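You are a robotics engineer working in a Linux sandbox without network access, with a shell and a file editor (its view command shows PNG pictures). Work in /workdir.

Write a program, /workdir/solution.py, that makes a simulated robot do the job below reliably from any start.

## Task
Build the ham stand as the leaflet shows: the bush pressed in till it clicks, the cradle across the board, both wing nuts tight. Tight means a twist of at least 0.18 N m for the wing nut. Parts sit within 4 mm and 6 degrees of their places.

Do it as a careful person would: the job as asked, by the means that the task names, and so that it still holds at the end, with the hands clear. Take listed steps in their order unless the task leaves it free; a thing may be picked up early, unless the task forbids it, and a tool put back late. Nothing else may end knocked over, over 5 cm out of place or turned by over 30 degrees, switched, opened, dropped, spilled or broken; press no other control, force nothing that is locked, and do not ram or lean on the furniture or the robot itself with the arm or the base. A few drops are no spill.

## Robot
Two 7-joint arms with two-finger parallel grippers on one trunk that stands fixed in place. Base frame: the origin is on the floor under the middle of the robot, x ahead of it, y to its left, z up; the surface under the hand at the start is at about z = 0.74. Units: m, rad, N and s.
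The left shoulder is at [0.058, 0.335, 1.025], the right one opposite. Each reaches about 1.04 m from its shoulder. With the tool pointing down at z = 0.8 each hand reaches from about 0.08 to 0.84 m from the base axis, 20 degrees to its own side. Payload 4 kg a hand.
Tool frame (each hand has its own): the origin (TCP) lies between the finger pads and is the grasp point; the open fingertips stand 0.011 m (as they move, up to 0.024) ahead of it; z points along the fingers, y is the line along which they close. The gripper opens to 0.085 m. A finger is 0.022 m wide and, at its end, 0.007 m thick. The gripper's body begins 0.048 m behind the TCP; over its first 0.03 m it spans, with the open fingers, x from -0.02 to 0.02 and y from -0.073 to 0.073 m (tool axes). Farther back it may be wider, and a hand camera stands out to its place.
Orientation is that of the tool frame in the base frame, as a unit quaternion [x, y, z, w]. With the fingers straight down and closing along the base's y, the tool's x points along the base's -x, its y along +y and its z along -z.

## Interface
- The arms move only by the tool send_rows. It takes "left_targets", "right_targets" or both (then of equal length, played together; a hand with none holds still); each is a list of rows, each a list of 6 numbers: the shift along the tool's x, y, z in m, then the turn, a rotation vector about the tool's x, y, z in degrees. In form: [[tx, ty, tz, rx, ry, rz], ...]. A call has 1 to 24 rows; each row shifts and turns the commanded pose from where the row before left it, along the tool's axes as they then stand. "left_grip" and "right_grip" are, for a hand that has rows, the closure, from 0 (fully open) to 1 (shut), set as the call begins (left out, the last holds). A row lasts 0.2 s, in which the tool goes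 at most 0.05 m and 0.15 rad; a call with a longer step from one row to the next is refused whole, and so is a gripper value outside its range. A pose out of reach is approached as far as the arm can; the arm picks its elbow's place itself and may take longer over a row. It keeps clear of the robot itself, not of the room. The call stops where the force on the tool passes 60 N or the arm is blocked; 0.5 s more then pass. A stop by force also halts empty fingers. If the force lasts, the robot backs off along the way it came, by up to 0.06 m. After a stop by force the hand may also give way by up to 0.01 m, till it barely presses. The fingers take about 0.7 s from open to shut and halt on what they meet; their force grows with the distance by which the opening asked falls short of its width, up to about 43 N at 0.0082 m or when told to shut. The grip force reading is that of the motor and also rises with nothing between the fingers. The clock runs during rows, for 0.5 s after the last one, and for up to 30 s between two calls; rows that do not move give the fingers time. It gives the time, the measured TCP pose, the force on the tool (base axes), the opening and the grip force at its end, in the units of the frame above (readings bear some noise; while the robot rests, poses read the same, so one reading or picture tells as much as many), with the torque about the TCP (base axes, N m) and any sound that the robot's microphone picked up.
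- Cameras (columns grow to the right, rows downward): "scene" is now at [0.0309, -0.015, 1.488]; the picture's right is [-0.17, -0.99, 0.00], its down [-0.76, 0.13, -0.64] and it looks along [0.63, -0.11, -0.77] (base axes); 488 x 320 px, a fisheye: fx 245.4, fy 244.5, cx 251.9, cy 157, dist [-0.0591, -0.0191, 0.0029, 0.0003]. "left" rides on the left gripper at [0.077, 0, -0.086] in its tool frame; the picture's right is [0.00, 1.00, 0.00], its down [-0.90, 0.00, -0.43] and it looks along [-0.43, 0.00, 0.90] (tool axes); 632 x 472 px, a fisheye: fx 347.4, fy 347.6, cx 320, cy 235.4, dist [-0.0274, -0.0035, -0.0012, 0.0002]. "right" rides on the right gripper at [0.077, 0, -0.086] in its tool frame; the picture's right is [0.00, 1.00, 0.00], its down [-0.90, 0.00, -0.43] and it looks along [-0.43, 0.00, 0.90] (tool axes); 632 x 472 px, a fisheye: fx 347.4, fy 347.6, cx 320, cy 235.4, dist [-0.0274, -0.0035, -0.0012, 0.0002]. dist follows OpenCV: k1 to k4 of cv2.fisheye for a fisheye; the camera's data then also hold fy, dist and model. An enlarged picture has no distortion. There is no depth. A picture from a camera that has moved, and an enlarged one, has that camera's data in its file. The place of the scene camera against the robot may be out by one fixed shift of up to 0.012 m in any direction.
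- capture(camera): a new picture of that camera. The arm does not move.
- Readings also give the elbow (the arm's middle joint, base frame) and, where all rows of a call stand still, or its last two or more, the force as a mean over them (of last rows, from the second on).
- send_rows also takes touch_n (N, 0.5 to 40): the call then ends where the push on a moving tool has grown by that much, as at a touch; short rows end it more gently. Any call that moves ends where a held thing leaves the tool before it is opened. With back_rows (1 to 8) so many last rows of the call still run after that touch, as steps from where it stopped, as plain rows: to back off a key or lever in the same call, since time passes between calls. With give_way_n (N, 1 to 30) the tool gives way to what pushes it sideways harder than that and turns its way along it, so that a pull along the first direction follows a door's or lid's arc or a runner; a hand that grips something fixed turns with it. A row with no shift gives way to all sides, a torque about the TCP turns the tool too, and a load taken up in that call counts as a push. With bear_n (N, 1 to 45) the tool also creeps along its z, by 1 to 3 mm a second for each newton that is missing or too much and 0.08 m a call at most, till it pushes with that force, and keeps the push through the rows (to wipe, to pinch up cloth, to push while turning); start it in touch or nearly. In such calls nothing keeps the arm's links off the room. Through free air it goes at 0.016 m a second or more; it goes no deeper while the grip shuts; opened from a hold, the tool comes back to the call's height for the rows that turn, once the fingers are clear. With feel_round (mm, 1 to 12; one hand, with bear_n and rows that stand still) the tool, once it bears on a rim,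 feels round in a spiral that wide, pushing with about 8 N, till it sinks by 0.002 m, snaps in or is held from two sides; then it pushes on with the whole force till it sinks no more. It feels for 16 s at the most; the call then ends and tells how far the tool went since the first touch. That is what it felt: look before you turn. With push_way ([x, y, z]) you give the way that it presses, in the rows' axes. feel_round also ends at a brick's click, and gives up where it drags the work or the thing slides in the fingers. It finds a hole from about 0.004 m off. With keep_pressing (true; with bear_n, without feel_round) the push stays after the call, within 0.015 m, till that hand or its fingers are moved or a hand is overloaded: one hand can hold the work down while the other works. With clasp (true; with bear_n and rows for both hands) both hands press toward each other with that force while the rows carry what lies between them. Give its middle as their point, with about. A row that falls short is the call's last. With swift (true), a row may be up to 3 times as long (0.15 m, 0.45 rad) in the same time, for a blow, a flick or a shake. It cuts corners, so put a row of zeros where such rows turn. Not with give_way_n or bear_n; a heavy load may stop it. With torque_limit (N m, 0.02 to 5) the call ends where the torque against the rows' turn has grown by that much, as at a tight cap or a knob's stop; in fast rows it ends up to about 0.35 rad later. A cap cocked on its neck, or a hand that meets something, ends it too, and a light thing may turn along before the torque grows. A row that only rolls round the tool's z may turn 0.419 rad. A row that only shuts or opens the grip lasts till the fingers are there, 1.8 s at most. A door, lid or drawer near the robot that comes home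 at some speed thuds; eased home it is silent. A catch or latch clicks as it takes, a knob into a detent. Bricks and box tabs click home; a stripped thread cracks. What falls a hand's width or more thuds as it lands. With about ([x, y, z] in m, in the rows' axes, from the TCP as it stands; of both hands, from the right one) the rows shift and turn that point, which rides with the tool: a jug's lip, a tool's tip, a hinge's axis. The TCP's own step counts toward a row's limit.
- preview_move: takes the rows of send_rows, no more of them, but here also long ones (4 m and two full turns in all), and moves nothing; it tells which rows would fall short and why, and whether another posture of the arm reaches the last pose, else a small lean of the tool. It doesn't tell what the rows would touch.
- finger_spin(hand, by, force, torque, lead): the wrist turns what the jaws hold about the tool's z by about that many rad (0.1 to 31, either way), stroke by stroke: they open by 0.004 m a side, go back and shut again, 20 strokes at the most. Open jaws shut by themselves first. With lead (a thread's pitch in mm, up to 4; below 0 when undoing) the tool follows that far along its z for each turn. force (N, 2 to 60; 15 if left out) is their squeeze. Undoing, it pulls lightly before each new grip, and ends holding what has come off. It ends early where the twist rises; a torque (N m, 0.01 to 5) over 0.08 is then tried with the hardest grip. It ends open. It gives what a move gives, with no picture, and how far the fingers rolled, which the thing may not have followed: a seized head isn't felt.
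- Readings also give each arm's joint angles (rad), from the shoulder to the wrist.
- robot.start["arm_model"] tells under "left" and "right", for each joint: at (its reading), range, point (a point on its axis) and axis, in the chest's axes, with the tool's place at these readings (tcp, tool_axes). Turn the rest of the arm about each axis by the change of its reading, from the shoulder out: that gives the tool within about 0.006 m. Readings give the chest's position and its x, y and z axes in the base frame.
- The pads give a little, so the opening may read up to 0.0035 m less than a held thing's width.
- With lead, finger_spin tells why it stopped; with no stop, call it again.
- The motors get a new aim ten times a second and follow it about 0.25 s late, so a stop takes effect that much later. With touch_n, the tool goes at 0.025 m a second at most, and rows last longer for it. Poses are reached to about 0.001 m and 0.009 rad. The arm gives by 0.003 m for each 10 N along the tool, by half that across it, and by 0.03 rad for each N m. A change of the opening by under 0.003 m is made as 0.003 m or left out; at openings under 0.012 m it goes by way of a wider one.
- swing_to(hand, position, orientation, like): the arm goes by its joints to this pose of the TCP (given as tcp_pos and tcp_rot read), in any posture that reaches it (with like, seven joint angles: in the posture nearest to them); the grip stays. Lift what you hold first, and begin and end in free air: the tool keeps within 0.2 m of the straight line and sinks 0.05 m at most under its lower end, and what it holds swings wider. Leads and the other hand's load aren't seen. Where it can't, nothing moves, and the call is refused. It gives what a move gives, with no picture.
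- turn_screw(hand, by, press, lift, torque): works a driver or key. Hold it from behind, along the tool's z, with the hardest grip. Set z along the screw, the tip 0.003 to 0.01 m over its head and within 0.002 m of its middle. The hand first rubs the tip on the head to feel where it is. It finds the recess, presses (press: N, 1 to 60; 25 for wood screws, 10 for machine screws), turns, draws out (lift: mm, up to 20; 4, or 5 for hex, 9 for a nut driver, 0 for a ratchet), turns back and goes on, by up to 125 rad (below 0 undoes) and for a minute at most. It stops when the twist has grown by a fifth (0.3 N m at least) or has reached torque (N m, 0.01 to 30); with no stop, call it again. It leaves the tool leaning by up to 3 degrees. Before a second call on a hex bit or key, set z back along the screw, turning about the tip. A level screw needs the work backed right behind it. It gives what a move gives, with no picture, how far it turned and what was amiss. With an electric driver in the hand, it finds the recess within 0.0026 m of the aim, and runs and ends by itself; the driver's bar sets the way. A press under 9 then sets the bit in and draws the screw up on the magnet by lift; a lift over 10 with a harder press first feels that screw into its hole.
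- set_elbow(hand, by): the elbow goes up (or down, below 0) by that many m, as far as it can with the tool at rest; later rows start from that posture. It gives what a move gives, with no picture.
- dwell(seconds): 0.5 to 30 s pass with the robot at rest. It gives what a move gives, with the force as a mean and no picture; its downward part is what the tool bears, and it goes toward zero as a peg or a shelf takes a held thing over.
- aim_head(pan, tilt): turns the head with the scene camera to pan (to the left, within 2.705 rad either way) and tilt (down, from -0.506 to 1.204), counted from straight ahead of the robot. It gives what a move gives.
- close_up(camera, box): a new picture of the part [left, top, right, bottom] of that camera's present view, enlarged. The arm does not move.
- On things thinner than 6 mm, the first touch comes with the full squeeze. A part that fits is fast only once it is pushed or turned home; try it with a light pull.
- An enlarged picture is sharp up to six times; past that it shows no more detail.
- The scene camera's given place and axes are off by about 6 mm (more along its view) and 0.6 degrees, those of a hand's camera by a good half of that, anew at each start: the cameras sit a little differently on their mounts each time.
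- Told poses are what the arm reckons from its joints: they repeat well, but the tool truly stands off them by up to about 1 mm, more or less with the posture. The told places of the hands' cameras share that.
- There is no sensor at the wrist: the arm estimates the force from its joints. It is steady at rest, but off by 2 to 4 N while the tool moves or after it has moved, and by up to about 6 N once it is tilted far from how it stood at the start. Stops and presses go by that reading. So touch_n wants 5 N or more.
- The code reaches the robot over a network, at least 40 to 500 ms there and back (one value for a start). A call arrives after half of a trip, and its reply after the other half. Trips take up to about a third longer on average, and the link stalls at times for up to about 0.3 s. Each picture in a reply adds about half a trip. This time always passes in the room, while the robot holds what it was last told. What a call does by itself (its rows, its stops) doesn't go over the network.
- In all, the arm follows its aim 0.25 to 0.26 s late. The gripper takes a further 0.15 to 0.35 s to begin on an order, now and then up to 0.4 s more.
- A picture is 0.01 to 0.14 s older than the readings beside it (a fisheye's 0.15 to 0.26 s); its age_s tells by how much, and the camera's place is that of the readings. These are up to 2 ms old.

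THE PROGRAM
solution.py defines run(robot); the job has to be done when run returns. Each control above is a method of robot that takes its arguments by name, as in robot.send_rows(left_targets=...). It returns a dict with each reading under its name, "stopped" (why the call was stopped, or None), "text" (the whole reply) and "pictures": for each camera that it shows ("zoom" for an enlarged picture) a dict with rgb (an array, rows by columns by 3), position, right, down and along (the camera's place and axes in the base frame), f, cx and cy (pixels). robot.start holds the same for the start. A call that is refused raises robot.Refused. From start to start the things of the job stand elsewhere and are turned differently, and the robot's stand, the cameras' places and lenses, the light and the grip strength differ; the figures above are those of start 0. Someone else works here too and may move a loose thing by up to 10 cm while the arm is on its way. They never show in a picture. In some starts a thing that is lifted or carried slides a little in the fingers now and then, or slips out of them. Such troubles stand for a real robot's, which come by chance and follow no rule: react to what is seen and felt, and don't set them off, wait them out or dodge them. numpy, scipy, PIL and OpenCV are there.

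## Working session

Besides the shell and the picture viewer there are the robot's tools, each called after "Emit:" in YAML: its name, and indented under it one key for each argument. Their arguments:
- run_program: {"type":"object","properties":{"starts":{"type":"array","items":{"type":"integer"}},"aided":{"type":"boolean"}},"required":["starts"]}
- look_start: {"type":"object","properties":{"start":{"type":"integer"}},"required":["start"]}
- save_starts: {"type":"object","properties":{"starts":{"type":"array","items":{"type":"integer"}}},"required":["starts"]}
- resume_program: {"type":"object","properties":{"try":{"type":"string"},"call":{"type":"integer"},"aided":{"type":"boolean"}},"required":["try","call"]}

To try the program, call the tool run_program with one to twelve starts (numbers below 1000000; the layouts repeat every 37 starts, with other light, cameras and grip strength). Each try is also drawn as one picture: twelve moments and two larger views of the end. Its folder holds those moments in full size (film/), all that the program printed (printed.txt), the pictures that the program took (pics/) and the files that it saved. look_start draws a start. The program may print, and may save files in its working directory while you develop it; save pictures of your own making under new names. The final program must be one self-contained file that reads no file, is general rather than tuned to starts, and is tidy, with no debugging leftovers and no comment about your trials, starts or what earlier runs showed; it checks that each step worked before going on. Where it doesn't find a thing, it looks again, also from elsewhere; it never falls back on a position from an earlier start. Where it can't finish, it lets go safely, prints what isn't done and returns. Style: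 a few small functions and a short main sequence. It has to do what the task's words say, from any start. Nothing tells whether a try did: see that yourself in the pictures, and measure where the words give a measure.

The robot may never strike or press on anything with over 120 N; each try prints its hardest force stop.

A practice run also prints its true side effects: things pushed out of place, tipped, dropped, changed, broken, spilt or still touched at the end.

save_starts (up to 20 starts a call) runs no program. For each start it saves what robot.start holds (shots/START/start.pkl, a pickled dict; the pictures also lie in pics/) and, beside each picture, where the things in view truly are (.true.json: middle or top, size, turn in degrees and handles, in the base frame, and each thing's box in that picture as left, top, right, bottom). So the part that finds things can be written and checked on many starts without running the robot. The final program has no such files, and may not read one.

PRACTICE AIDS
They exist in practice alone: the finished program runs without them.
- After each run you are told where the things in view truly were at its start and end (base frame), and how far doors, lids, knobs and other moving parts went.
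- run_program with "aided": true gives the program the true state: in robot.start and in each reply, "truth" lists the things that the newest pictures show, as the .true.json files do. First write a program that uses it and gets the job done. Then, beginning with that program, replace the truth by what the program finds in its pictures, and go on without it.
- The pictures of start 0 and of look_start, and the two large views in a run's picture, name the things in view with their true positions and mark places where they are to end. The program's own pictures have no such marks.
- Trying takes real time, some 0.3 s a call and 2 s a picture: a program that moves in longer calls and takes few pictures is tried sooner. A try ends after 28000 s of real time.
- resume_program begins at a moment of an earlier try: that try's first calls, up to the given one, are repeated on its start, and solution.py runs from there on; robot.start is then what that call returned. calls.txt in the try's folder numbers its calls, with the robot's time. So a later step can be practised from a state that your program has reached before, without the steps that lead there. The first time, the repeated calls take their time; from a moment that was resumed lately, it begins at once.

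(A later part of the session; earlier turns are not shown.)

```bash
cd /workdir; cat src/f_plan.py src/g_bench.py src/j_main.py src/z_run.py
```

```text
# ---------------------------------------------------------------- choosing grips

STANDOFF, LIFT = 50 * MM, 35 * MM


def clearance(relief, tools, width):
    """What it costs in nearness to other things to open, come in and close at these tool poses (inf: a collision)."""
    points = np.vstack([fingers(opening).points for opening in (width, opening_for(width))])
    points = points[(points[:, 2] > 0) | (np.arange(len(points)) % 3 == 0)]
    cost = np.full(len(tools), np.inf)
    free = np.flatnonzero(relief.room(tools, np.vstack([points, BODY_SKIN])[::11], 1) > -MM)
    for hull, margin, least in ((BODY_SKIN, 9, 7 * MM), (points, 1, -MM)):
        for stage in (tools, backed(tools, STANDOFF), raised(tools, LIFT)):
            free = free[relief.room(stage[free], hull, margin) > least]
    cost[free] = np.clip(1 - relief.room(tools[free], points, 3) / (3.5 * MM), 0, 1.2) * 1.5
    return cost


def tool_costs(hand, tools, widths, relief, rise=LIFT, lean=50):
    """How awkward it is for a hand to take or leave something at each of some tool poses (inf: impossible)."""
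    tilt = np.degrees(np.arccos(np.clip(-tools[..., 2, 2], -1, 1)))
    cost = (tilt / lean) ** 2
    wrist = spot(backed(tools, hand.arm.lengths[2]))
    cost[(tilt > 95) | (norm(wrist - hand.arm.shoulder, axis=-1) > 0.75) | (wrist[..., 0] < 0.24)] = np.inf
    for width in np.unique(widths):
        some = np.isfinite(cost) & (widths == width)
        cost[some] += clearance(relief, tools[some], width)
    some = np.isfinite(cost)
    stages = (tools[some], raised(tools[some], rise), backed(tools[some], STANDOFF))
    cost[some] += np.max([hand.arm.postures(stage)[1] for stage in stages], 0).min(1)
    return cost


def grip_costs(hands, kind, poses, *more):
    """For each hand and grip, how awkward it is with the part at the best of some poses, and that pose."""
    grips, widths, dislike = kind.grips
    costs = np.array([tool_costs(hand, poses[:, None] @ grips, widths, *more) for hand in hands])
    return costs.min(1) + dislike, poses[costs.argmin(1)]


Move = namedtuple("Move", "hand thing grip source goal seats")


def plan(bench, thing, seats=True):
    """The next move of a part on the cheapest way to its seat, directly or by stops on the table; or else to any stop."""
    kind, hands, relief = thing.kind, bench.hands, bench.relief(thing, *bench.hands)
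    taking, sources = grip_costs(hands, kind, thing.pose @ kind.twins, relief)
    for hand, tool in thing.shunned:
        tools = sources[hands.index(hand)] @ kind.grips[0]
        taking[hands.index(hand)] += 4 * np.exp(-norm(tools[:, :3, 1:3] - tool[:3, 1:3], axis=(1, 2)) / 0.4)
    ends = [grip_costs(hands, kind, bench.board.pose @ thing.seat @ kind.seatings, relief, kind.rise, kind.lean)]
    if not seats or (taking + ends[0][0]).min() > 9:
        ends += [grip_costs(hands, kind, stop @ kind.twins, relief) for stop in stops_for(kind, bench.board, relief)]
    putting = np.array([costs for costs, _ in ends])
    left = np.r_[0, np.full(len(ends) - 1, np.inf)]
    for _ in range(3):
        onward = (putting + left[:, None, None]).min(0)
        left[1:] = (putting[1:] + onward).min((1, 2)) + 5
    total = taking + putting + (left if seats else np.r_[np.inf, np.zeros(len(ends) - 1)])[:, None, None]
    end, h, grip = np.unravel_index(total.argmin(), total.shape)
    trace("plan", kind.name, hands[h].name, kind.grips[1][grip], grip, end == 0, total.min(), angle((sources[h, grip] @ kind.grips[0][grip])[:3, 2], -UP), angle((ends[end][1][h, grip] @ kind.grips[0][grip])[:3, 2], -UP))
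    if np.isinf(total.min()):
        return None
    return Move(hands[h], thing, grip, sources[h, grip], ends[end][1][h, grip], end == 0)


def next_move(bench, thing):
    """The next move of a part or, where no hand gets at it, one that takes a loose neighbour out of the way."""
    points = thinned(carry(thing.pose, thing.kind.solid.points), 60)[:, None, :2]
    gaps = {part: norm(points - carry(part.pose, part.kind.solid.points)[:, :2], axis=2).min()
            for part in bench.parts if part.pose is not None and not part.seated and part is not thing}
    for part in [thing] + sorted((part for part in gaps if gaps[part] < 50 * MM), key=gaps.get):
        move = plan(bench, part, seats=part is thing)
        if move:
            return move
    return None


def stops_for(kind, board, relief):
    """Free places in front of the board to put a part down in, in every way that it can lie."""
    sides = np.clip([0.03, -0.04, 0.1], board.pose[1, 3] - 0.13, board.pose[1, 3] + 0.13)
    stops = [shift(board.pose[0, 3] - 0.15, y, TABLE) @ lay for y in sides for lay in np.vstack(kind.lays(30))]
    room = relief.room(np.array(stops), kind.solid.points[::4], 15)
    return [stop for stop, free in zip(stops, room > -0.5 * MM) if free]


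def pushing_tools(points, line):
    """Tool poses of many leans in which the shut fingertips, just over the ground, touch some points from behind."""
    tools = np.array([turn("z", bearing) @ turn("x", tilt) @ DOWN @ turn("z", roll) @ shift(z=-fingertip(0))
                      for tilt, bearing, roll in product((8, 25, 42, 55, 68), range(0, 360, 30), range(0, 360, 30))])
    tips, middle = carry(tools, fingers(0).points), points.mean(0)
    lift = points[:, 2].min() + 2 * MM - tips[..., 2].min(1, keepdims=True)
    front = np.where(tips[..., 2] + lift < points[:, 2].max(), tips @ line, -1).max(1, keepdims=True)
    tools[:, :3, 3] += middle * [1, 1, 0] + lift * UP + (((points - middle) @ line).min() - front) * line
    return np.vstack([shift(*aside * MM * np.cross(line, UP)) @ tools for aside in (0, -8, 8)])


def plan_push(bench, thing):
    """The push that brings a part to where it is easiest to grip: the hand, its first and last pose, and the way."""
    relief, full, points = bench.relief(thing, *bench.hands), bench.relief(*bench.hands), thing.points
    ground, choices = points[:, 2].min(), [(np.inf,)]
    for bearing, length in product(range(0, 360, 30), (10 * MM, 22 * MM, 45 * MM, 80 * MM)):
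        line = turn("z", bearing)[:3, 0]
        rooms = relief.room(np.array([shift(*along * line) for along in np.linspace(0, length, 9)]), points, 1)
        if rooms.min() < min(rooms[0], 0) - 5 * MM:
            continue
        way, fall, tools = length * line, max(rooms[-1], 0), pushing_tools(points, line)
        moved = shift(*way - fall * UP) @ thing.pose
        there = min(grip_costs(bench.hands, thing.kind, moved @ thing.kind.twins, relief)[0].min(), 20)
        there += 40 * sum(np.maximum(relief.height(points + way, margin) - ground, 0).mean() for margin in (20, 50))
        there += 30 * norm(spot(moved) - [0.5, 0, ground]) + 30 * length + 100 * fall + DICE.uniform(0, 3)
        stages = [shift(*along * line) @ tools for along in (-6 * MM, length / 2, length)]
        for hand in bench.hands:
            cost = np.mean([tool_costs(hand, stage, 0, around) for stage, around in zip(stages, (full, relief, relief))], 0)
            choices.append((there + cost.min() / 2, hand, stages[0][cost.argmin()], stages[-1][cost.argmin()], way))
    return min(choices, key=lambda choice: choice[0])[1:]


# ---------------------------------------------------------------- the bench

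def parts_in_order():
    """The parts in the leaflet's order, each with its seat on the board and the places on other parts that bear it."""
    def place(x, y, z, yaw=0):
        return shift(x * MM, y * MM, z * MM) @ turn("z", yaw)

    bush = Thing(BUSH, place(0, -125, -14))
    uprights = [Thing(UPRIGHT, place(42, 135, -16, 180)), Thing(UPRIGHT, place(-42, 135, -16))]
    grooves = [(upright, np.array([5, 0, 156]) * MM) for upright in uprights]
    studs = [(upright, np.array([-3, 0, 232]) * MM) for upright in uprights]
    return [Thing(DISH, place(0, 10, -5.1)), bush, Thing(CRADLE, place(0, -125, -7), [(bush, 23 * MM * UP)]), *uprights,
            Thing(BRACE, place(0, 135, 80), grooves), Thing(SADDLE, place(0, 135, 140), studs),
            *(Thing(SLEEVE, place(x, 135, 166), [stud]) for x, stud in zip((45, -45), studs)),
            Thing(BAR, place(0, 135, 196), studs),
            *(Thing(NUT, place(x, 135, 209.8), [stud]) for x, stud in zip((45, -45), studs))]


class Bench:
    """The robot's hands and all that it knows to be on the table."""

    def __init__(self, robot):
        self.robot, self.hands = robot, [Hand(robot, "left"), Hand(robot, "right")]
        self.board, self.trays, self.parts = Thing(BOARD), [Thing(TRAY), Thing(TRAY)], parts_in_order()
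        self.leaflet, self.holder = Thing(LEAFLET), Thing(HOLDER)
        self.battens = {kind: Thing(BATTENS[kind]) for kind in BATTENS}
        self.things = [self.board, *self.trays, self.leaflet, self.holder, *self.parts, *self.battens.values()]
        self.stocked, self.doubts, self.voids, self.mishaps = False, [], [], 0

    @property
    def undone(self):
        return [part for part in self.parts if not part.done]

    def relief(self, *left_out):
        """The relief of all things and hands but some; a hand's load is left out with it."""
        left_out += tuple(hand.load for hand in self.hands if hand in left_out)
        return Relief([thing for thing in self.things + self.hands if thing not in left_out])

    def doubt(self, *things):
        self.doubts += [thing for thing in things if thing not in self.doubts]

    def other(self, hand):
        return self.hands[hand is self.hands[0]]

    def shift_board(self, pose):
        for part in self.parts:
            if part.seated:
                part.pose = pose @ inv(self.board.pose) @ part.pose
        self.board.pose = pose

    def make_way(self, hand):
        """Takes the other hand aside."""
        other = self.other(hand)
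        if norm(spot(other.pose) - spot(other.home)) > 0.02:
            other.park(self.relief(other))


# ---------------------------------------------------------------- the job

def take_stock(bench):
    """Tunes the hands' cameras and finds everything on the table."""
    for hand in bench.hands:
        hand.park(bench.relief(hand))
        hand.calibrate()
    find_furniture(bench)
    find_parts(bench, bench.parts + [bench.holder], [spot(tray.pose) for tray in bench.trays if tray.pose is not None])
    for part in (part for part in bench.parts if part.pose is not None):
        if part.kind is CRADLE and part.pose[2, 2] > 0.9 and bench.holder.pose is None:
            bench.holder.pose = part.pose @ shift(z=-2 * MM)
        if part.kind in BATTENS and hover(part.kind, part.pose, bench.relief(part, *bench.hands))[0] > 4 * MM:
            bench.battens[part.kind].pose = shift(*part.middle[:2], TRAY_FLOOR) @ turn("z", heading(part.pose[:3, 0]))
    bench.stocked = True


def advance(bench, part):
    """Does the next thing that a part needs."""
    if part.pose is None:
        return search_all(bench, part)
    if part.seated:
        return (press_home if part.kind is BUSH else screw_down)(bench, part)
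    move = next_move(bench, part)
    if not move:
        if bench.mishaps:
            sweep_out(bench, part)
        raise Trouble(f"no hand gets at the {part.kind.name}", part)
    if pick(bench, move):
        (seat_part if move.seats else set_down)(bench, move.hand, move.goal)
        move.thing.shunned.clear()


def let_go(bench):
    """Empties the hands and takes them up from the things."""
    for hand in bench.hands:
        thing, hand.load = hand.load, None
        if thing:
            bench.doubt(thing)
            hand.open(0)
            hand.load = thing if hand.width > EMPTY else None
        if hand.load:
            put_aside(bench, hand)
        if bench.relief(hand).room(hand.pose[None], hand.hull(), 10)[0] < 10 * MM:
            hand.glide(backed(hand.pose, STANDOFF), pace=15 * MM, touch_n=12)


def next_step(bench):
    """Clears up after a mishap, or else goes on with the first part that is not done."""
    let_go(bench)
    if not bench.stocked:
        take_stock(bench)
    elif bench.doubts:
        find_again(bench, bench.doubts.pop(0))
    else:
        part = bench.undone[0]
        advance(bench, part)
        bench.mishaps *= not part.done
        if not bench.undone:
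            bench.doubt(*(part for part in bench.parts if part.kind in (DISH, CRADLE)))


def stand_clear(bench):
    let_go(bench)
    for hand in bench.hands:
        hand.park(bench.relief(hand))


def attempt(step, bench):
    """Runs a step and gives whether it went well; notes the things that a mishap in it leaves in doubt."""
    try:
        step(bench)
        return True
    except Exception as trouble:
        print(f"Setback: {trouble}.")
        trace("TROUBLE", trouble)
        bench.doubt(*getattr(trouble, "doubts", ()))
        bench.mishaps += 1
        return False


def build(bench):
    for _ in range(120):
        if (bench.undone or bench.doubts) and bench.mishaps < 12:
            attempt(next_step, bench)
    any(attempt(stand_clear, bench) for _ in range(3))


def run(robot):
    bench = Bench(robot)
    build(bench)
    undone = ", ".join(part.kind.name for part in bench.undone)
    print(f"Not done: {undone}." if undone else "The ham stand is built.")
```

```bash
cd /workdir; cat src/h_skills.py
```

```text
# ---------------------------------------------------------------- looking closely

SEEN, SURE = 0.55, 0.65
FROM_ABOVE = [(0, 0.3, 0), (12, 0.3, 0.4), (24, 0.3, 1.4), (36, 0.3, 3.2)]
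FROM_ASIDE = [(55, 0.24, 0), (67, 0.24, 0.2), (45, 0.29, 0.8), (58, 0.3, 0.8), (70, 0.3, 1), (35, 0.34, 2)]


def vantage(bench, hands, points, stands):
    """Brings the handiest camera to a free view of some points; gives its hand, or None where none gets there.

    A stand is a tilt from straight above, a distance and how little it is liked.
    """
    relief, poses, dislikes, choices = bench.relief(*hands), [], [], []
    for (tilt, distance, dislike), bearing in product(stands, range(0, 360, 20)):
        eye = shift(*points.mean(0)) @ turn("z", bearing) @ turn("x", tilt) @ DOWN @ shift(z=-distance)
        blind = np.mean([hidden(thinned(points, 40), carry(eye, [side, 0, 0]), relief.blockers) for side in (-0.06, 0.06)])
        poses += [eye @ turn("z", roll) @ turn("y", 13) @ shift(*-spot(CAMERA)) for roll in range(0, 360, 30)]
        dislikes += [dislike + 12 * blind + DICE.uniform(0, 3 * bool(bench.mishaps))] * 12
    poses = np.array(poses)
    hull = np.vstack([fingers(85).points[::4], BODY_SKIN])
    room = [relief.room(raised(poses @ shift(y=side), 10 * MM), hull, 20) for side in (-0.06, 0, 0.06)]
    dislikes = np.array(dislikes) + 2 * np.sum(np.less(room, 20 * MM), 0) + 4 * np.abs(poses[:, 2, 1])
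    dislikes[room[1] <= 35 * MM] = np.inf
    for hand in hands:
        angles, cost = hand.arm.postures(poses)
        cost = (cost + 0.4 * np.abs(angles - hand.angles).max(2)).min(1) + dislikes
        if len(hands) == 1:
            cost[((poses @ CAMERA)[:, 1, 3] - points[:, 1].mean()) * hand.side < 0.1] = np.inf
        choices += [(cost[i], hand, poses[i]) for i in np.argsort(cost)[:4] if np.isfinite(cost[i])]
    for cost, hand, T in sorted(choices, key=lambda choice: choice[0]):
        trace("vantage", hand.name, cost, spot(T @ CAMERA) - points.mean(0), T[:3, 0])
        if len(hands) > 1:
            bench.make_way(hand)
        hand.open(85)
        if hand.travel(T, bench.relief(hand)):
            return hand
    return None


def look(hand, points, relief, views=()):
    """Makes up a pair of pictures of some points, from either side of the hand's stand."""
    views, step = list(views), max(35 * MM, 0.25 * norm(spot(hand.stand @ hand.mount) - points.mean(0)))
    first = 1 if carry(inv(hand.stand), spot(hand.pose))[1] > -step / 2 else -1
    for side, up in ((1, 10), (-1, 10), (1, 35), (-1, 35), (-0.7, 0), (0.7, 0), (0, 0), (0, 40)):
        T = hand.withdrawn(hand.stand @ shift(y=first * side * step), up * MM)
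        apart = all(norm(spot(T @ hand.mount) - spot(view.pose)) > 0.68 * step for view in views)
        if len(views) < 2 and apart and hand.can_glide(hand.pose, T, relief, hand.angles, 6 * MM):
            hand.glide(T)
            views.append(hand.view(points, relief.blockers))
    return views or [hand.view(points, relief.blockers)]


def hover(kind, T, relief):
    """How far a part is over the ground under its foot, and over the highest thing under it."""
    points = carry(T, kind.solid.skin)
    gaps = points[:, 2] - relief.height(points)
    return np.percentile(gaps[points[:, 2] < points[:, 2].min() + 2 * MM], 70), np.percentile(gaps, 1)


def grounded(kind, T, views, relief):
    """A pose moved along the line of sight till the part stands on the ground, and till it rests on what is under it."""
    ray = carry(T, kind.solid.middle) - np.mean([spot(view.pose) for view in views], 0)
    return [shift(*-gap * ray / min(ray[2], -0.5 * norm(ray))) @ T for gap in np.clip(hover(kind, T, relief), -0.03, 0.03)]


def measure(views, kind, guess, relief):
    """Fits a part that lies about there to some views: level on the ground, else level, else leaning in any way."""
    middle, level = carry(guess, kind.solid.middle), kind.levelled(guess)[0]
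    low, high = grounded(kind, level, views, relief)
    leans = [turn(turn("z", bearing)[:3, 0], lean) for lean, bearing in product((11, 24), range(0, 360, 45))]
    leaning = [grounded(kind, shift(*middle) @ lean @ shift(*-middle) @ guess, views, relief)[1] for lean in leans]
    ways = [([low], 3, (4, 4, 0.3), (0.05, 0.05, 4), 0, 0.97), ([level, high], 2, 4, (0.05, 0.05, 4), 0.04, 0.93),
            ([guess], 3, 4, 6, 0.19, 0.78), (leaning, 1, 3, 4, 0.2, 0.7)]
    best, lead = None, -1
    for starts, tries, mm, degrees, doubt, enough in ways:
        if lead < enough:
            found = max((fit(views, kind.solid, T, freedom(mm, degrees, pivot=T[:3, :3] @ kind.solid.middle), tries)
                         for T in starts), key=lambda found: found.evidence)
            if found.match - doubt > lead:
                best, lead = found, found.match - doubt
    level = kind.levelled(best.pose)[0]
    trace("measure", views, kind.solid, *best[:2], guess)
    return best._replace(pose=level) if kind is NUT and swivel(level, best.pose) < 10 else best


def identify(views, kind, guess, relief):
    """Measures a part, in another way round than guessed where the views clearly speak for that."""
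    first, *others = (measure(views, kind, pose, relief) for pose in kind.lookalikes(guess))
    return max([first] + [other for other in others if outweighs(other, first)], key=lambda found: found.evidence)


def outweighs(one, other):
    return one.evidence > other.evidence + 0.1 * abs(other.evidence) + 3


def examine(bench, hand, thing):
    """Measures from close by where a part is; gives the pictures."""
    views = look(hand, thing.points, bench.relief(hand))
    T, match, _ = identify(views, thing.kind, thing.pose, bench.relief(thing, *bench.hands))
    if match < SEEN:
        raise Trouble(f"the {thing.kind.name} is not where it was", thing)
    thing.pose = T
    return views


def find_load(hand, views, blur):
    """Finds a hand's load in some views, where it was gripped or where it has slid to."""
    kind, guess = hand.load.kind, hand.pose @ hand.in_hand
    askew = 7 if kind is NUT else 0.4
    gripped, slid = (fit(views, kind.solid, guess, freedom(np.hypot((mm, 0.3, mm), blur), degrees, hand.pose,
                                                           spot(hand.pose) - spot(guess)), tries)
                     for mm, degrees, tries in ((1, (0.4, 1.2, 0.4), 3), (4, (askew, 8, askew), 6)))
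    best = slid if outweighs(slid, gripped) else gripped
    trace("load", views, kind.solid, *best[:2], guess, gripped[1:], slid[1:])
    if best.match < SEEN:
        raise Trouble(f"the {kind.name} is not in the fingers as it was")
    return best.pose


def check_load(hand):
    """Measures with its own camera how the part sits in a hand."""
    points = hand.load.points
    hand.hold(find_load(hand, [hand.view(points[points[:, 2] < hand.pose[2, 3] + 20 * MM], widest=420)], 0.3))


# ---------------------------------------------------------------- taking and putting

def pick(bench, move):
    """Comes over a part, looks where it lies, grips and lifts it; gives whether the grip still suited."""
    hand, thing = move.hand, move.thing
    G, width = (column[move.grip] for column in thing.kind.grips[:2])
    thing.pose, T = move.source, move.source @ G
    thing.shunned.append((hand, T))
    bench.make_way(hand)
    hand.open(opening_for(width))
    hand.reach(backed(T, STANDOFF), bench.relief(hand), [T, raised(T, LIFT)])
    examine(bench, hand, thing)
    around, tools = bench.relief(hand, thing), np.array([raised(thing.pose @ G, lift * MM) for lift in (0, 0.5, 1, 1.5)])
    tools = tools[np.isfinite(clearance(around, tools, width))]
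    if not len(tools) or swivel(thing.pose, move.source) > 20:
        return False
    hand.reach(backed(tools[0], STANDOFF), bench.relief(hand), tools[:1])
    if not hand.glide(tools[0], pace=5 * MM, touch_n=9):
        raise Trouble(f"something is in the way to the {thing.kind.name}", thing)
    if around.room(tools[:1], fingers(width).points, 1)[0] < 1.5 * MM:
        feel_ground(hand)
    hand.open(0)
    trace("gripped", hand.width / MM, width, six(inv(thing.pose @ G) @ hand.pose), hand.force)
    if not max((width - 5) * MM, EMPTY) < hand.width < (width + 2) * MM:
        bench.voids += [thing.middle] * int(hand.width < EMPTY)
        release(hand)
        raise Trouble(f"the fingers missed the {thing.kind.name}", thing)
    off = untwist(inv(hand.pose) @ thing.pose @ G) * [1, 0, 1, 0, 1, 0]
    hand.load, hand.in_hand, hand.origin = thing, twist(off) @ inv(G), thing.pose
    hand.go(raised(hand.pose, LIFT), pace=12 * MM)
    return True


def feel_ground(hand):
    """Brings the fingertips right down to the ground, for a part that hardly stands over it."""
    trace("ground?", hand.pose[2, 3] / MM)
    if not hand.glide(raised(hand.pose, -5 * MM), pace=0.8 * MM, touch_n=5):
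        trace("ground!", hand.pose[2, 3] / MM, hand.force)
        hand.glide(raised(hand.pose, MM))
    trace("ground.", hand.pose[2, 3] / MM, hand.force)


def release(hand):
    hand.load = None
    hand.open(opening_for(round(hand.width / MM) + 1))
    hand.go(backed(hand.pose, STANDOFF), pace=15 * MM)


def lower(hand, level, force, pace=2 * MM):
    """Lowers the load straight down to a level or till it is borne; gives how far over that level it stays."""
    hand.glide(raised(hand.pose, level - hand.load.pose[2, 3]), pace=pace, touch_n=force)
    return hand.load.pose[2, 3] - level


def set_down(bench, hand, pose):
    T = pose @ inv(hand.in_hand)
    hand.reach(raised(T, LIFT), bench.relief(hand), [T, backed(T, STANDOFF)])
    check_load(hand)
    hand.go(raised(pose @ inv(hand.in_hand), 4 * MM), pace=12 * MM)
    lower(hand, pose[2, 3] - 2.5 * MM, 6)
    release(hand)


def put_aside(bench, hand):
    """Puts a load on the table or back where it lay, feeling for the touch, however it may sit in the fingers."""
    kind, relief = hand.load.kind, bench.relief(*bench.hands)
    poses = np.array([stop @ twin for stop in stops_for(kind, bench.board, relief) for twin in kind.twins] + [hand.origin])
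    tools = poses @ inv(hand.in_hand)
    for i in [*np.argsort(tool_costs(hand, tools, round(hand.width / MM), relief))[:3], -1]:
        bench.make_way(hand)
        if hand.travel(raised(tools[i], LIFT), bench.relief(hand), [tools[i]]):
            lower(hand, poses[i, 2, 3] - 10 * MM, 6, 4 * MM)
            return release(hand)
    raise Trouble(f"there is nowhere to put the {kind.name}")


def sweep_out(bench, thing):
    """Pushes a part that no hand can grip towards open ground with the shut fingertips."""
    push = plan_push(bench, thing)
    if push:
        hand, first, last, way = push
        bench.make_way(hand)
        hand.open(0)
        hand.reach(backed(first, STANDOFF), bench.relief(hand), [first, last])
        if hand.glide(first, pace=5 * MM, touch_n=9):
            hand.glide(last, pace=3 * MM, touch_n=9)
            thing.pose = shift(*way) @ thing.pose
        trace("pushed", hand.name, way / MM, six(inv(last) @ hand.pose), angle(first[:3, 2], -UP))
        hand.go(backed(hand.pose, STANDOFF), pace=15 * MM)


# ---------------------------------------------------------------- fitting

def lower_part(kind):
    return kind.solid.points[kind.solid.points[:, 2] < 70 * MM]


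def find_seat(bench, thing, views):
    """Measures the board, or the parts that are to bear this one, and gives the seat's pose."""
    board = bench.board
    if not thing.bearers:
        tie = freedom((5, 5, 1.5), (0.05, 0.05, 1.5), pivot=board.pose[:3, :3] @ spot(thing.seat))
        T, match, _ = fit(views, BOARD.solid, board.pose, tie)
        trace("board", views, board.kind.solid, T, match, board.pose)
        if match < SEEN:
            raise Trouble("the board is not where it was", board)
        bench.shift_board(at([*spot(T)[:2], board.pose[2, 3]], levelled(T, STANDING)))
        return T @ thing.seat
    for bearer, mark in thing.bearers:
        tie = freedom((3, 3, 1.5), 0.7, pivot=bearer.pose[:3, :3] @ mark)
        T, match, _ = fit(views, bearer.kind.solid, bearer.pose, tie)
        trace("bearer", views, bearer.kind.solid, T, match, bearer.pose)
        if match < SEEN:
            raise Trouble(f"the {bearer.kind.name} is not where it was", bearer)
        bearer.pose = T
    seen = np.array([carry(bearer.pose, mark) for bearer, mark in thing.bearers])
    drawn = np.array([carry(board.pose @ bearer.seat, mark) for bearer, mark in thing.bearers])
    trace("span", norm(seen[-1] - seen[0]) / MM, (seen - drawn) / MM)
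    yaw = heading(seen[-1] - seen[0]) - heading(drawn[-1] - drawn[0])
    return shift(*seen.mean(0)) @ turn("z", yaw) @ shift(*-drawn.mean(0)) @ board.pose @ thing.seat


def sight(bench, hand):
    """Has the free hand measure the load and its seat in the same pictures; gives the seat's pose."""
    thing, eye = hand.load, bench.other(hand)
    seat, foot = bench.board.pose @ thing.seat, lower_part(thing.kind)
    points = np.vstack([carry(thing.pose, foot), carry(raised(seat, thing.kind.depth / 2), foot)])
    if not vantage(bench, [eye], points, FROM_ASIDE):
        raise Trouble(f"no camera gets to see the place of the {thing.kind.name}")
    views = look(eye, np.vstack([points, square(spot(seat), 35 * MM)]), bench.relief(eye))
    T = find_load(hand, views, 1.8)
    eye.drift = shift(*spot(hand.pose) - spot(T @ inv(hand.in_hand)))
    hand.hold(eye.drift @ T)
    for view in views:
        view.pose = eye.drift @ view.pose
    return find_seat(bench, thing, views)


def twice(step, bench, *arguments):
    """Runs a step that only looks, and once more, from elsewhere, if it fails."""
    try:
        return step(bench, *arguments)
    except Trouble as trouble:
        trace("TROUBLE", "once:", trouble)
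        bench.mishaps += 1
        return step(bench, *arguments)


def square(centre, half):
    return centre + np.array(list(product((-half, half), (-half, half), (0,))))


def poise(hand, pose):
    """Brings the load to a pose, and again from a little above while its foot is off to the side."""
    T = pose @ inv(hand.in_hand)
    hand.glide(raised(T, max(hand.pose[2, 3] - T[2, 3], 0) + 2 * MM), T, pace=5 * MM, touch_n=12)
    for _ in range(3):
        miss = spot(pose) - spot(hand.load.pose)
        trace("poise", six(inv(pose) @ hand.load.pose))
        if norm(miss[:2]) < 0.4 * MM or hand.reply["stopped"]:
            return
        T = shift(*0.6 * miss) @ hand.pose
        hand.go(raised(T, 3 * MM), T, pace=2 * MM)


def peck(hand, seat, tries):
    """Lowers the load into the mouth of its seat, each time where that most likely is after the misses so far."""
    spots = spot(seat) + np.array(list(product(np.arange(-2.4, 2.5, 0.15), np.arange(-2.4, 2.5, 0.15), [0]))) * MM
    likely = 1 / (1 + (norm(spots - spot(seat), axis=1) / (1.2 * MM)) ** 2)
    mouth = seat[2, 3] + hand.load.kind.depth
    for _ in range(tries):
        aim = spots[likely.argmax()]
        poise(hand, at(np.r_[aim[:2], mouth + 2.5 * MM], seat))
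        left = lower(hand, mouth - 7 * MM, 6)
        trace("peck", (aim - spot(seat)) / MM, six(inv(seat) @ hand.load.pose), hand.force, hand.reply["stopped"])
        if 7 * MM - left > min(hand.load.kind.depth / 2, 3.5 * MM):
            return True
        likely *= 1 - 0.85 * np.exp(-(norm((spots - spot(hand.load.pose))[:, :2], axis=1) / (0.75 * MM)) ** 3)
        hand.go(raised(hand.pose, 5 * MM))
    return False


def insert(bench, hand, twin):
    """Brings the load down into its seat and gives the seat's pose."""
    kind = hand.load.kind
    for tries in (4, 10, 16):
        check_load(hand)
        seat = twice(sight, bench, hand) @ twin
        if peck(hand, seat, tries):
            if kind.depth > 15 * MM:
                lower(hand, seat[2, 3] + 4 * MM, 14, 5 * MM)
                trace("slide", six(inv(seat) @ hand.load.pose), hand.force, hand.reply["stopped"])
            lower(hand, seat[2, 3] - 3 * MM, 9)
            trace("down", six(inv(seat) @ hand.load.pose), hand.force, hand.reply["stopped"])
            return seat
        hand.go(raised(seat @ inv(hand.in_hand), kind.rise))
    raise Trouble(f"the {kind.name} does not go in")


def seat_part(bench, hand, pose):
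    """Carries the load to its seat, lets it go there and has the other hand look whether it sits."""
    thing, eye, T = hand.load, bench.other(hand), pose @ inv(hand.in_hand)
    hand.reach(raised(T, thing.kind.rise), bench.relief(hand), [T, backed(T, STANDOFF)])
    hand.heard = ""
    seat = insert(bench, hand, inv(bench.board.pose @ thing.seat) @ pose)
    bench.doubt(thing)
    release(hand)
    thing.fast |= thing.kind is BUSH and "snap" in hand.heard
    views = look(eye, carry(seat, thing.kind.solid.points), bench.relief(eye))
    T, match, _ = best_fit(views, thing.kind.solid, (thing.pose, seat), freedom((1.5, 1.5, 4), 1.5))
    trace("seated", views, thing.kind.solid, T, match, seat)
    if match < SEEN or not sits(thing.kind, T, seat):
        raise Trouble(f"the {thing.kind.name} is not in its seat")
    bench.doubts.remove(thing)
    thing.pose, thing.seated = T, True


def sits(kind, T, seat):
    """Whether a part is in a seat; the bush may still stand proud of it."""
    off = (carry(T, kind.solid.middle) - carry(seat, kind.solid.middle)) / MM
    skew = min(kind.skew(T, seat @ seating) for seating in kind.seatings)
    return norm(off[:2]) < 5 and -7 < off[2] < (8 if kind is BUSH else 4) and skew < (16 if kind is NUT else 5)


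# ---------------------------------------------------------------- making fast

def press_home(bench, bush):
    """Presses on the bush with the shut fingertips, harder each time, till it snaps in."""
    hand, T = upright_over(bench, carry(bush.pose, [0, 0, BUSH.solid.high[2]]), 0)
    bench.make_way(hand)
    hand.open(0)
    hand.reach(raised(T, 12 * MM), bench.relief(hand), [T])
    hand.heard = ""
    hand.glide(raised(T, -5 * MM), pace=2 * MM, touch_n=6)
    for force in (15, 25, 35, 45):
        if "snap" not in hand.heard:
            hand.send(np.zeros((10, 6)), bear_n=force, push_way=(-hand.pose[2, :3]).tolist())
            trace("press", force, spot(hand.pose) / MM, hand.force, hand.reply["stopped"])
    hand.glide(raised(hand.pose, STANDOFF))
    if "snap" not in hand.heard:
        raise Trouble("the bush does not click", bush)
    bush.pose, bush.fast = at([*spot(bush.pose)[:2], (bench.board.pose @ bush.seat)[2, 3]], bush.pose), True


def upright_over(bench, point, opening):
    """The hand and tool pose that bring the fingertips to a point most nearly from above, the wrist's roll midway."""
    choices = []
    for hand, tilt in product(bench.hands, range(0, 26, 3)):
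        T = shift(*point) @ turn(np.cross(point - hand.arm.shoulder, UP), tilt) @ DOWN @ shift(z=-fingertip(opening * MM))
        poses = np.array([T @ turn("z", roll) for roll in range(0, 360, 10)])
        angles, cost = hand.arm.postures(poses)
        cost = (np.maximum(cost, hand.arm.postures(backed(poses, LIFT))[1]) + 3 * np.abs(angles[..., 6])).min(1)
        choices.append((cost.min() + (tilt / 10) ** 2, hand, poses[cost.argmin()]))
    return min(choices, key=lambda choice: choice[0])[1:]


FORK, FORK_DEPTH, FORK_PLAY, STROKE, TWIST = 21, 8 * MM, 33, 122, 0.3


def rolled(A, B):
    """How far B is turned against A round A's z."""
    return heading((inv(A) @ B)[:3, 0])


def follow_nut(nut, views, mm, degrees):
    T, match, _ = fit(views, NUT.solid, nut.pose, freedom(mm, (0.3, 0.3, degrees)))
    trace("nut", views, NUT.solid, T, match, nut.pose)
    if match < SEEN:
        raise Trouble("the wing nut is not to be seen on its stud", nut)
    nut.pose = T


def stroke(hand, nut, midway):
    """Sets the jaws over a nut's wings like a fork and turns it; gives after how far its twist stopped them, or None."""
    T = at(carry(nut.pose, FORK_DEPTH * UP) - fingertip(FORK * MM) * midway[:3, 2], midway)
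    start = (rolled(T, nut.pose) + STROKE) % 180 - STROKE
    hand.roll(start - rolled(T, hand.pose), 20)
    hand.go(backed(T, 18 * MM) @ turn("z", start), T @ turn("z", start), pace=9 * MM, touch_n=9)
    hand.roll(STROKE - start, 10.5, torque_limit=TWIST)
    stopped, end = hand.reply["stopped"], rolled(T, hand.pose)
    trace("stroke", start, end, stopped, hand.reply[hand.name + "_moment"] @ hand.pose[:3, 2], hand.width / MM, hand.force)
    for _ in range(2 if stopped else 0):
        hand.roll(end - 25 - rolled(T, hand.pose), 10)
    hand.stand = backed(at(spot(T), hand.pose), LIFT)
    hand.go(hand.stand)
    nut.pose = at(spot(nut.pose), turn("z", -max(end - start - FORK_PLAY - 10 * bool(stopped), 0)) @ nut.pose)
    return end - start - FORK_PLAY if "torque" in str(stopped) else None


def screw_down(bench, nut):
    """Turns a nut till its twist stops a stroke, and the next one at once, and looks whether it is down on the bar."""
    hand, midway = upright_over(bench, carry(nut.pose, FORK_DEPTH * UP), FORK)
    bench.make_way(hand)
    hand.open(FORK)
    rolls = [midway @ turn("z", roll) for roll in np.linspace(-STROKE, STROKE, 11)]
    hand.reach(backed(midway, LIFT), bench.relief(hand), rolls)
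    points, stops = square(carry(nut.pose, FORK_DEPTH * UP), 22 * MM), [None]
    follow_nut(nut, look(hand, points, bench.relief(hand)), (4, 4, 2), 25)
    hand.go(hand.stand)
    for _ in range(20):
        stops.append(stroke(hand, nut, midway))
        tight = None not in stops[-2:] and -5 < stops[-1] < 32
        if tight:
            break
        follow_nut(nut, [hand.view(points, bench.relief(hand).blockers)], (1.5, 1.5, 1), 12)
    views, bar = look(hand, points, bench.relief(hand)), next(part for part in bench.parts if part.kind is BAR)
    follow_nut(nut, views, 1.5, 12)
    T = fit(views, BAR.solid, bar.pose, freedom(2, 0.5)).pose
    gap = nut.pose[2, 3] - carry(T, BAR.solid.middle)[2] - 4 * MM
    trace("bar", views, BAR.solid, T, 1.0, bar.pose, gap / MM)
    if not tight or gap > 2.8 * MM:
        raise Trouble("the wing nut is not tight")
    nut.fast = True
```

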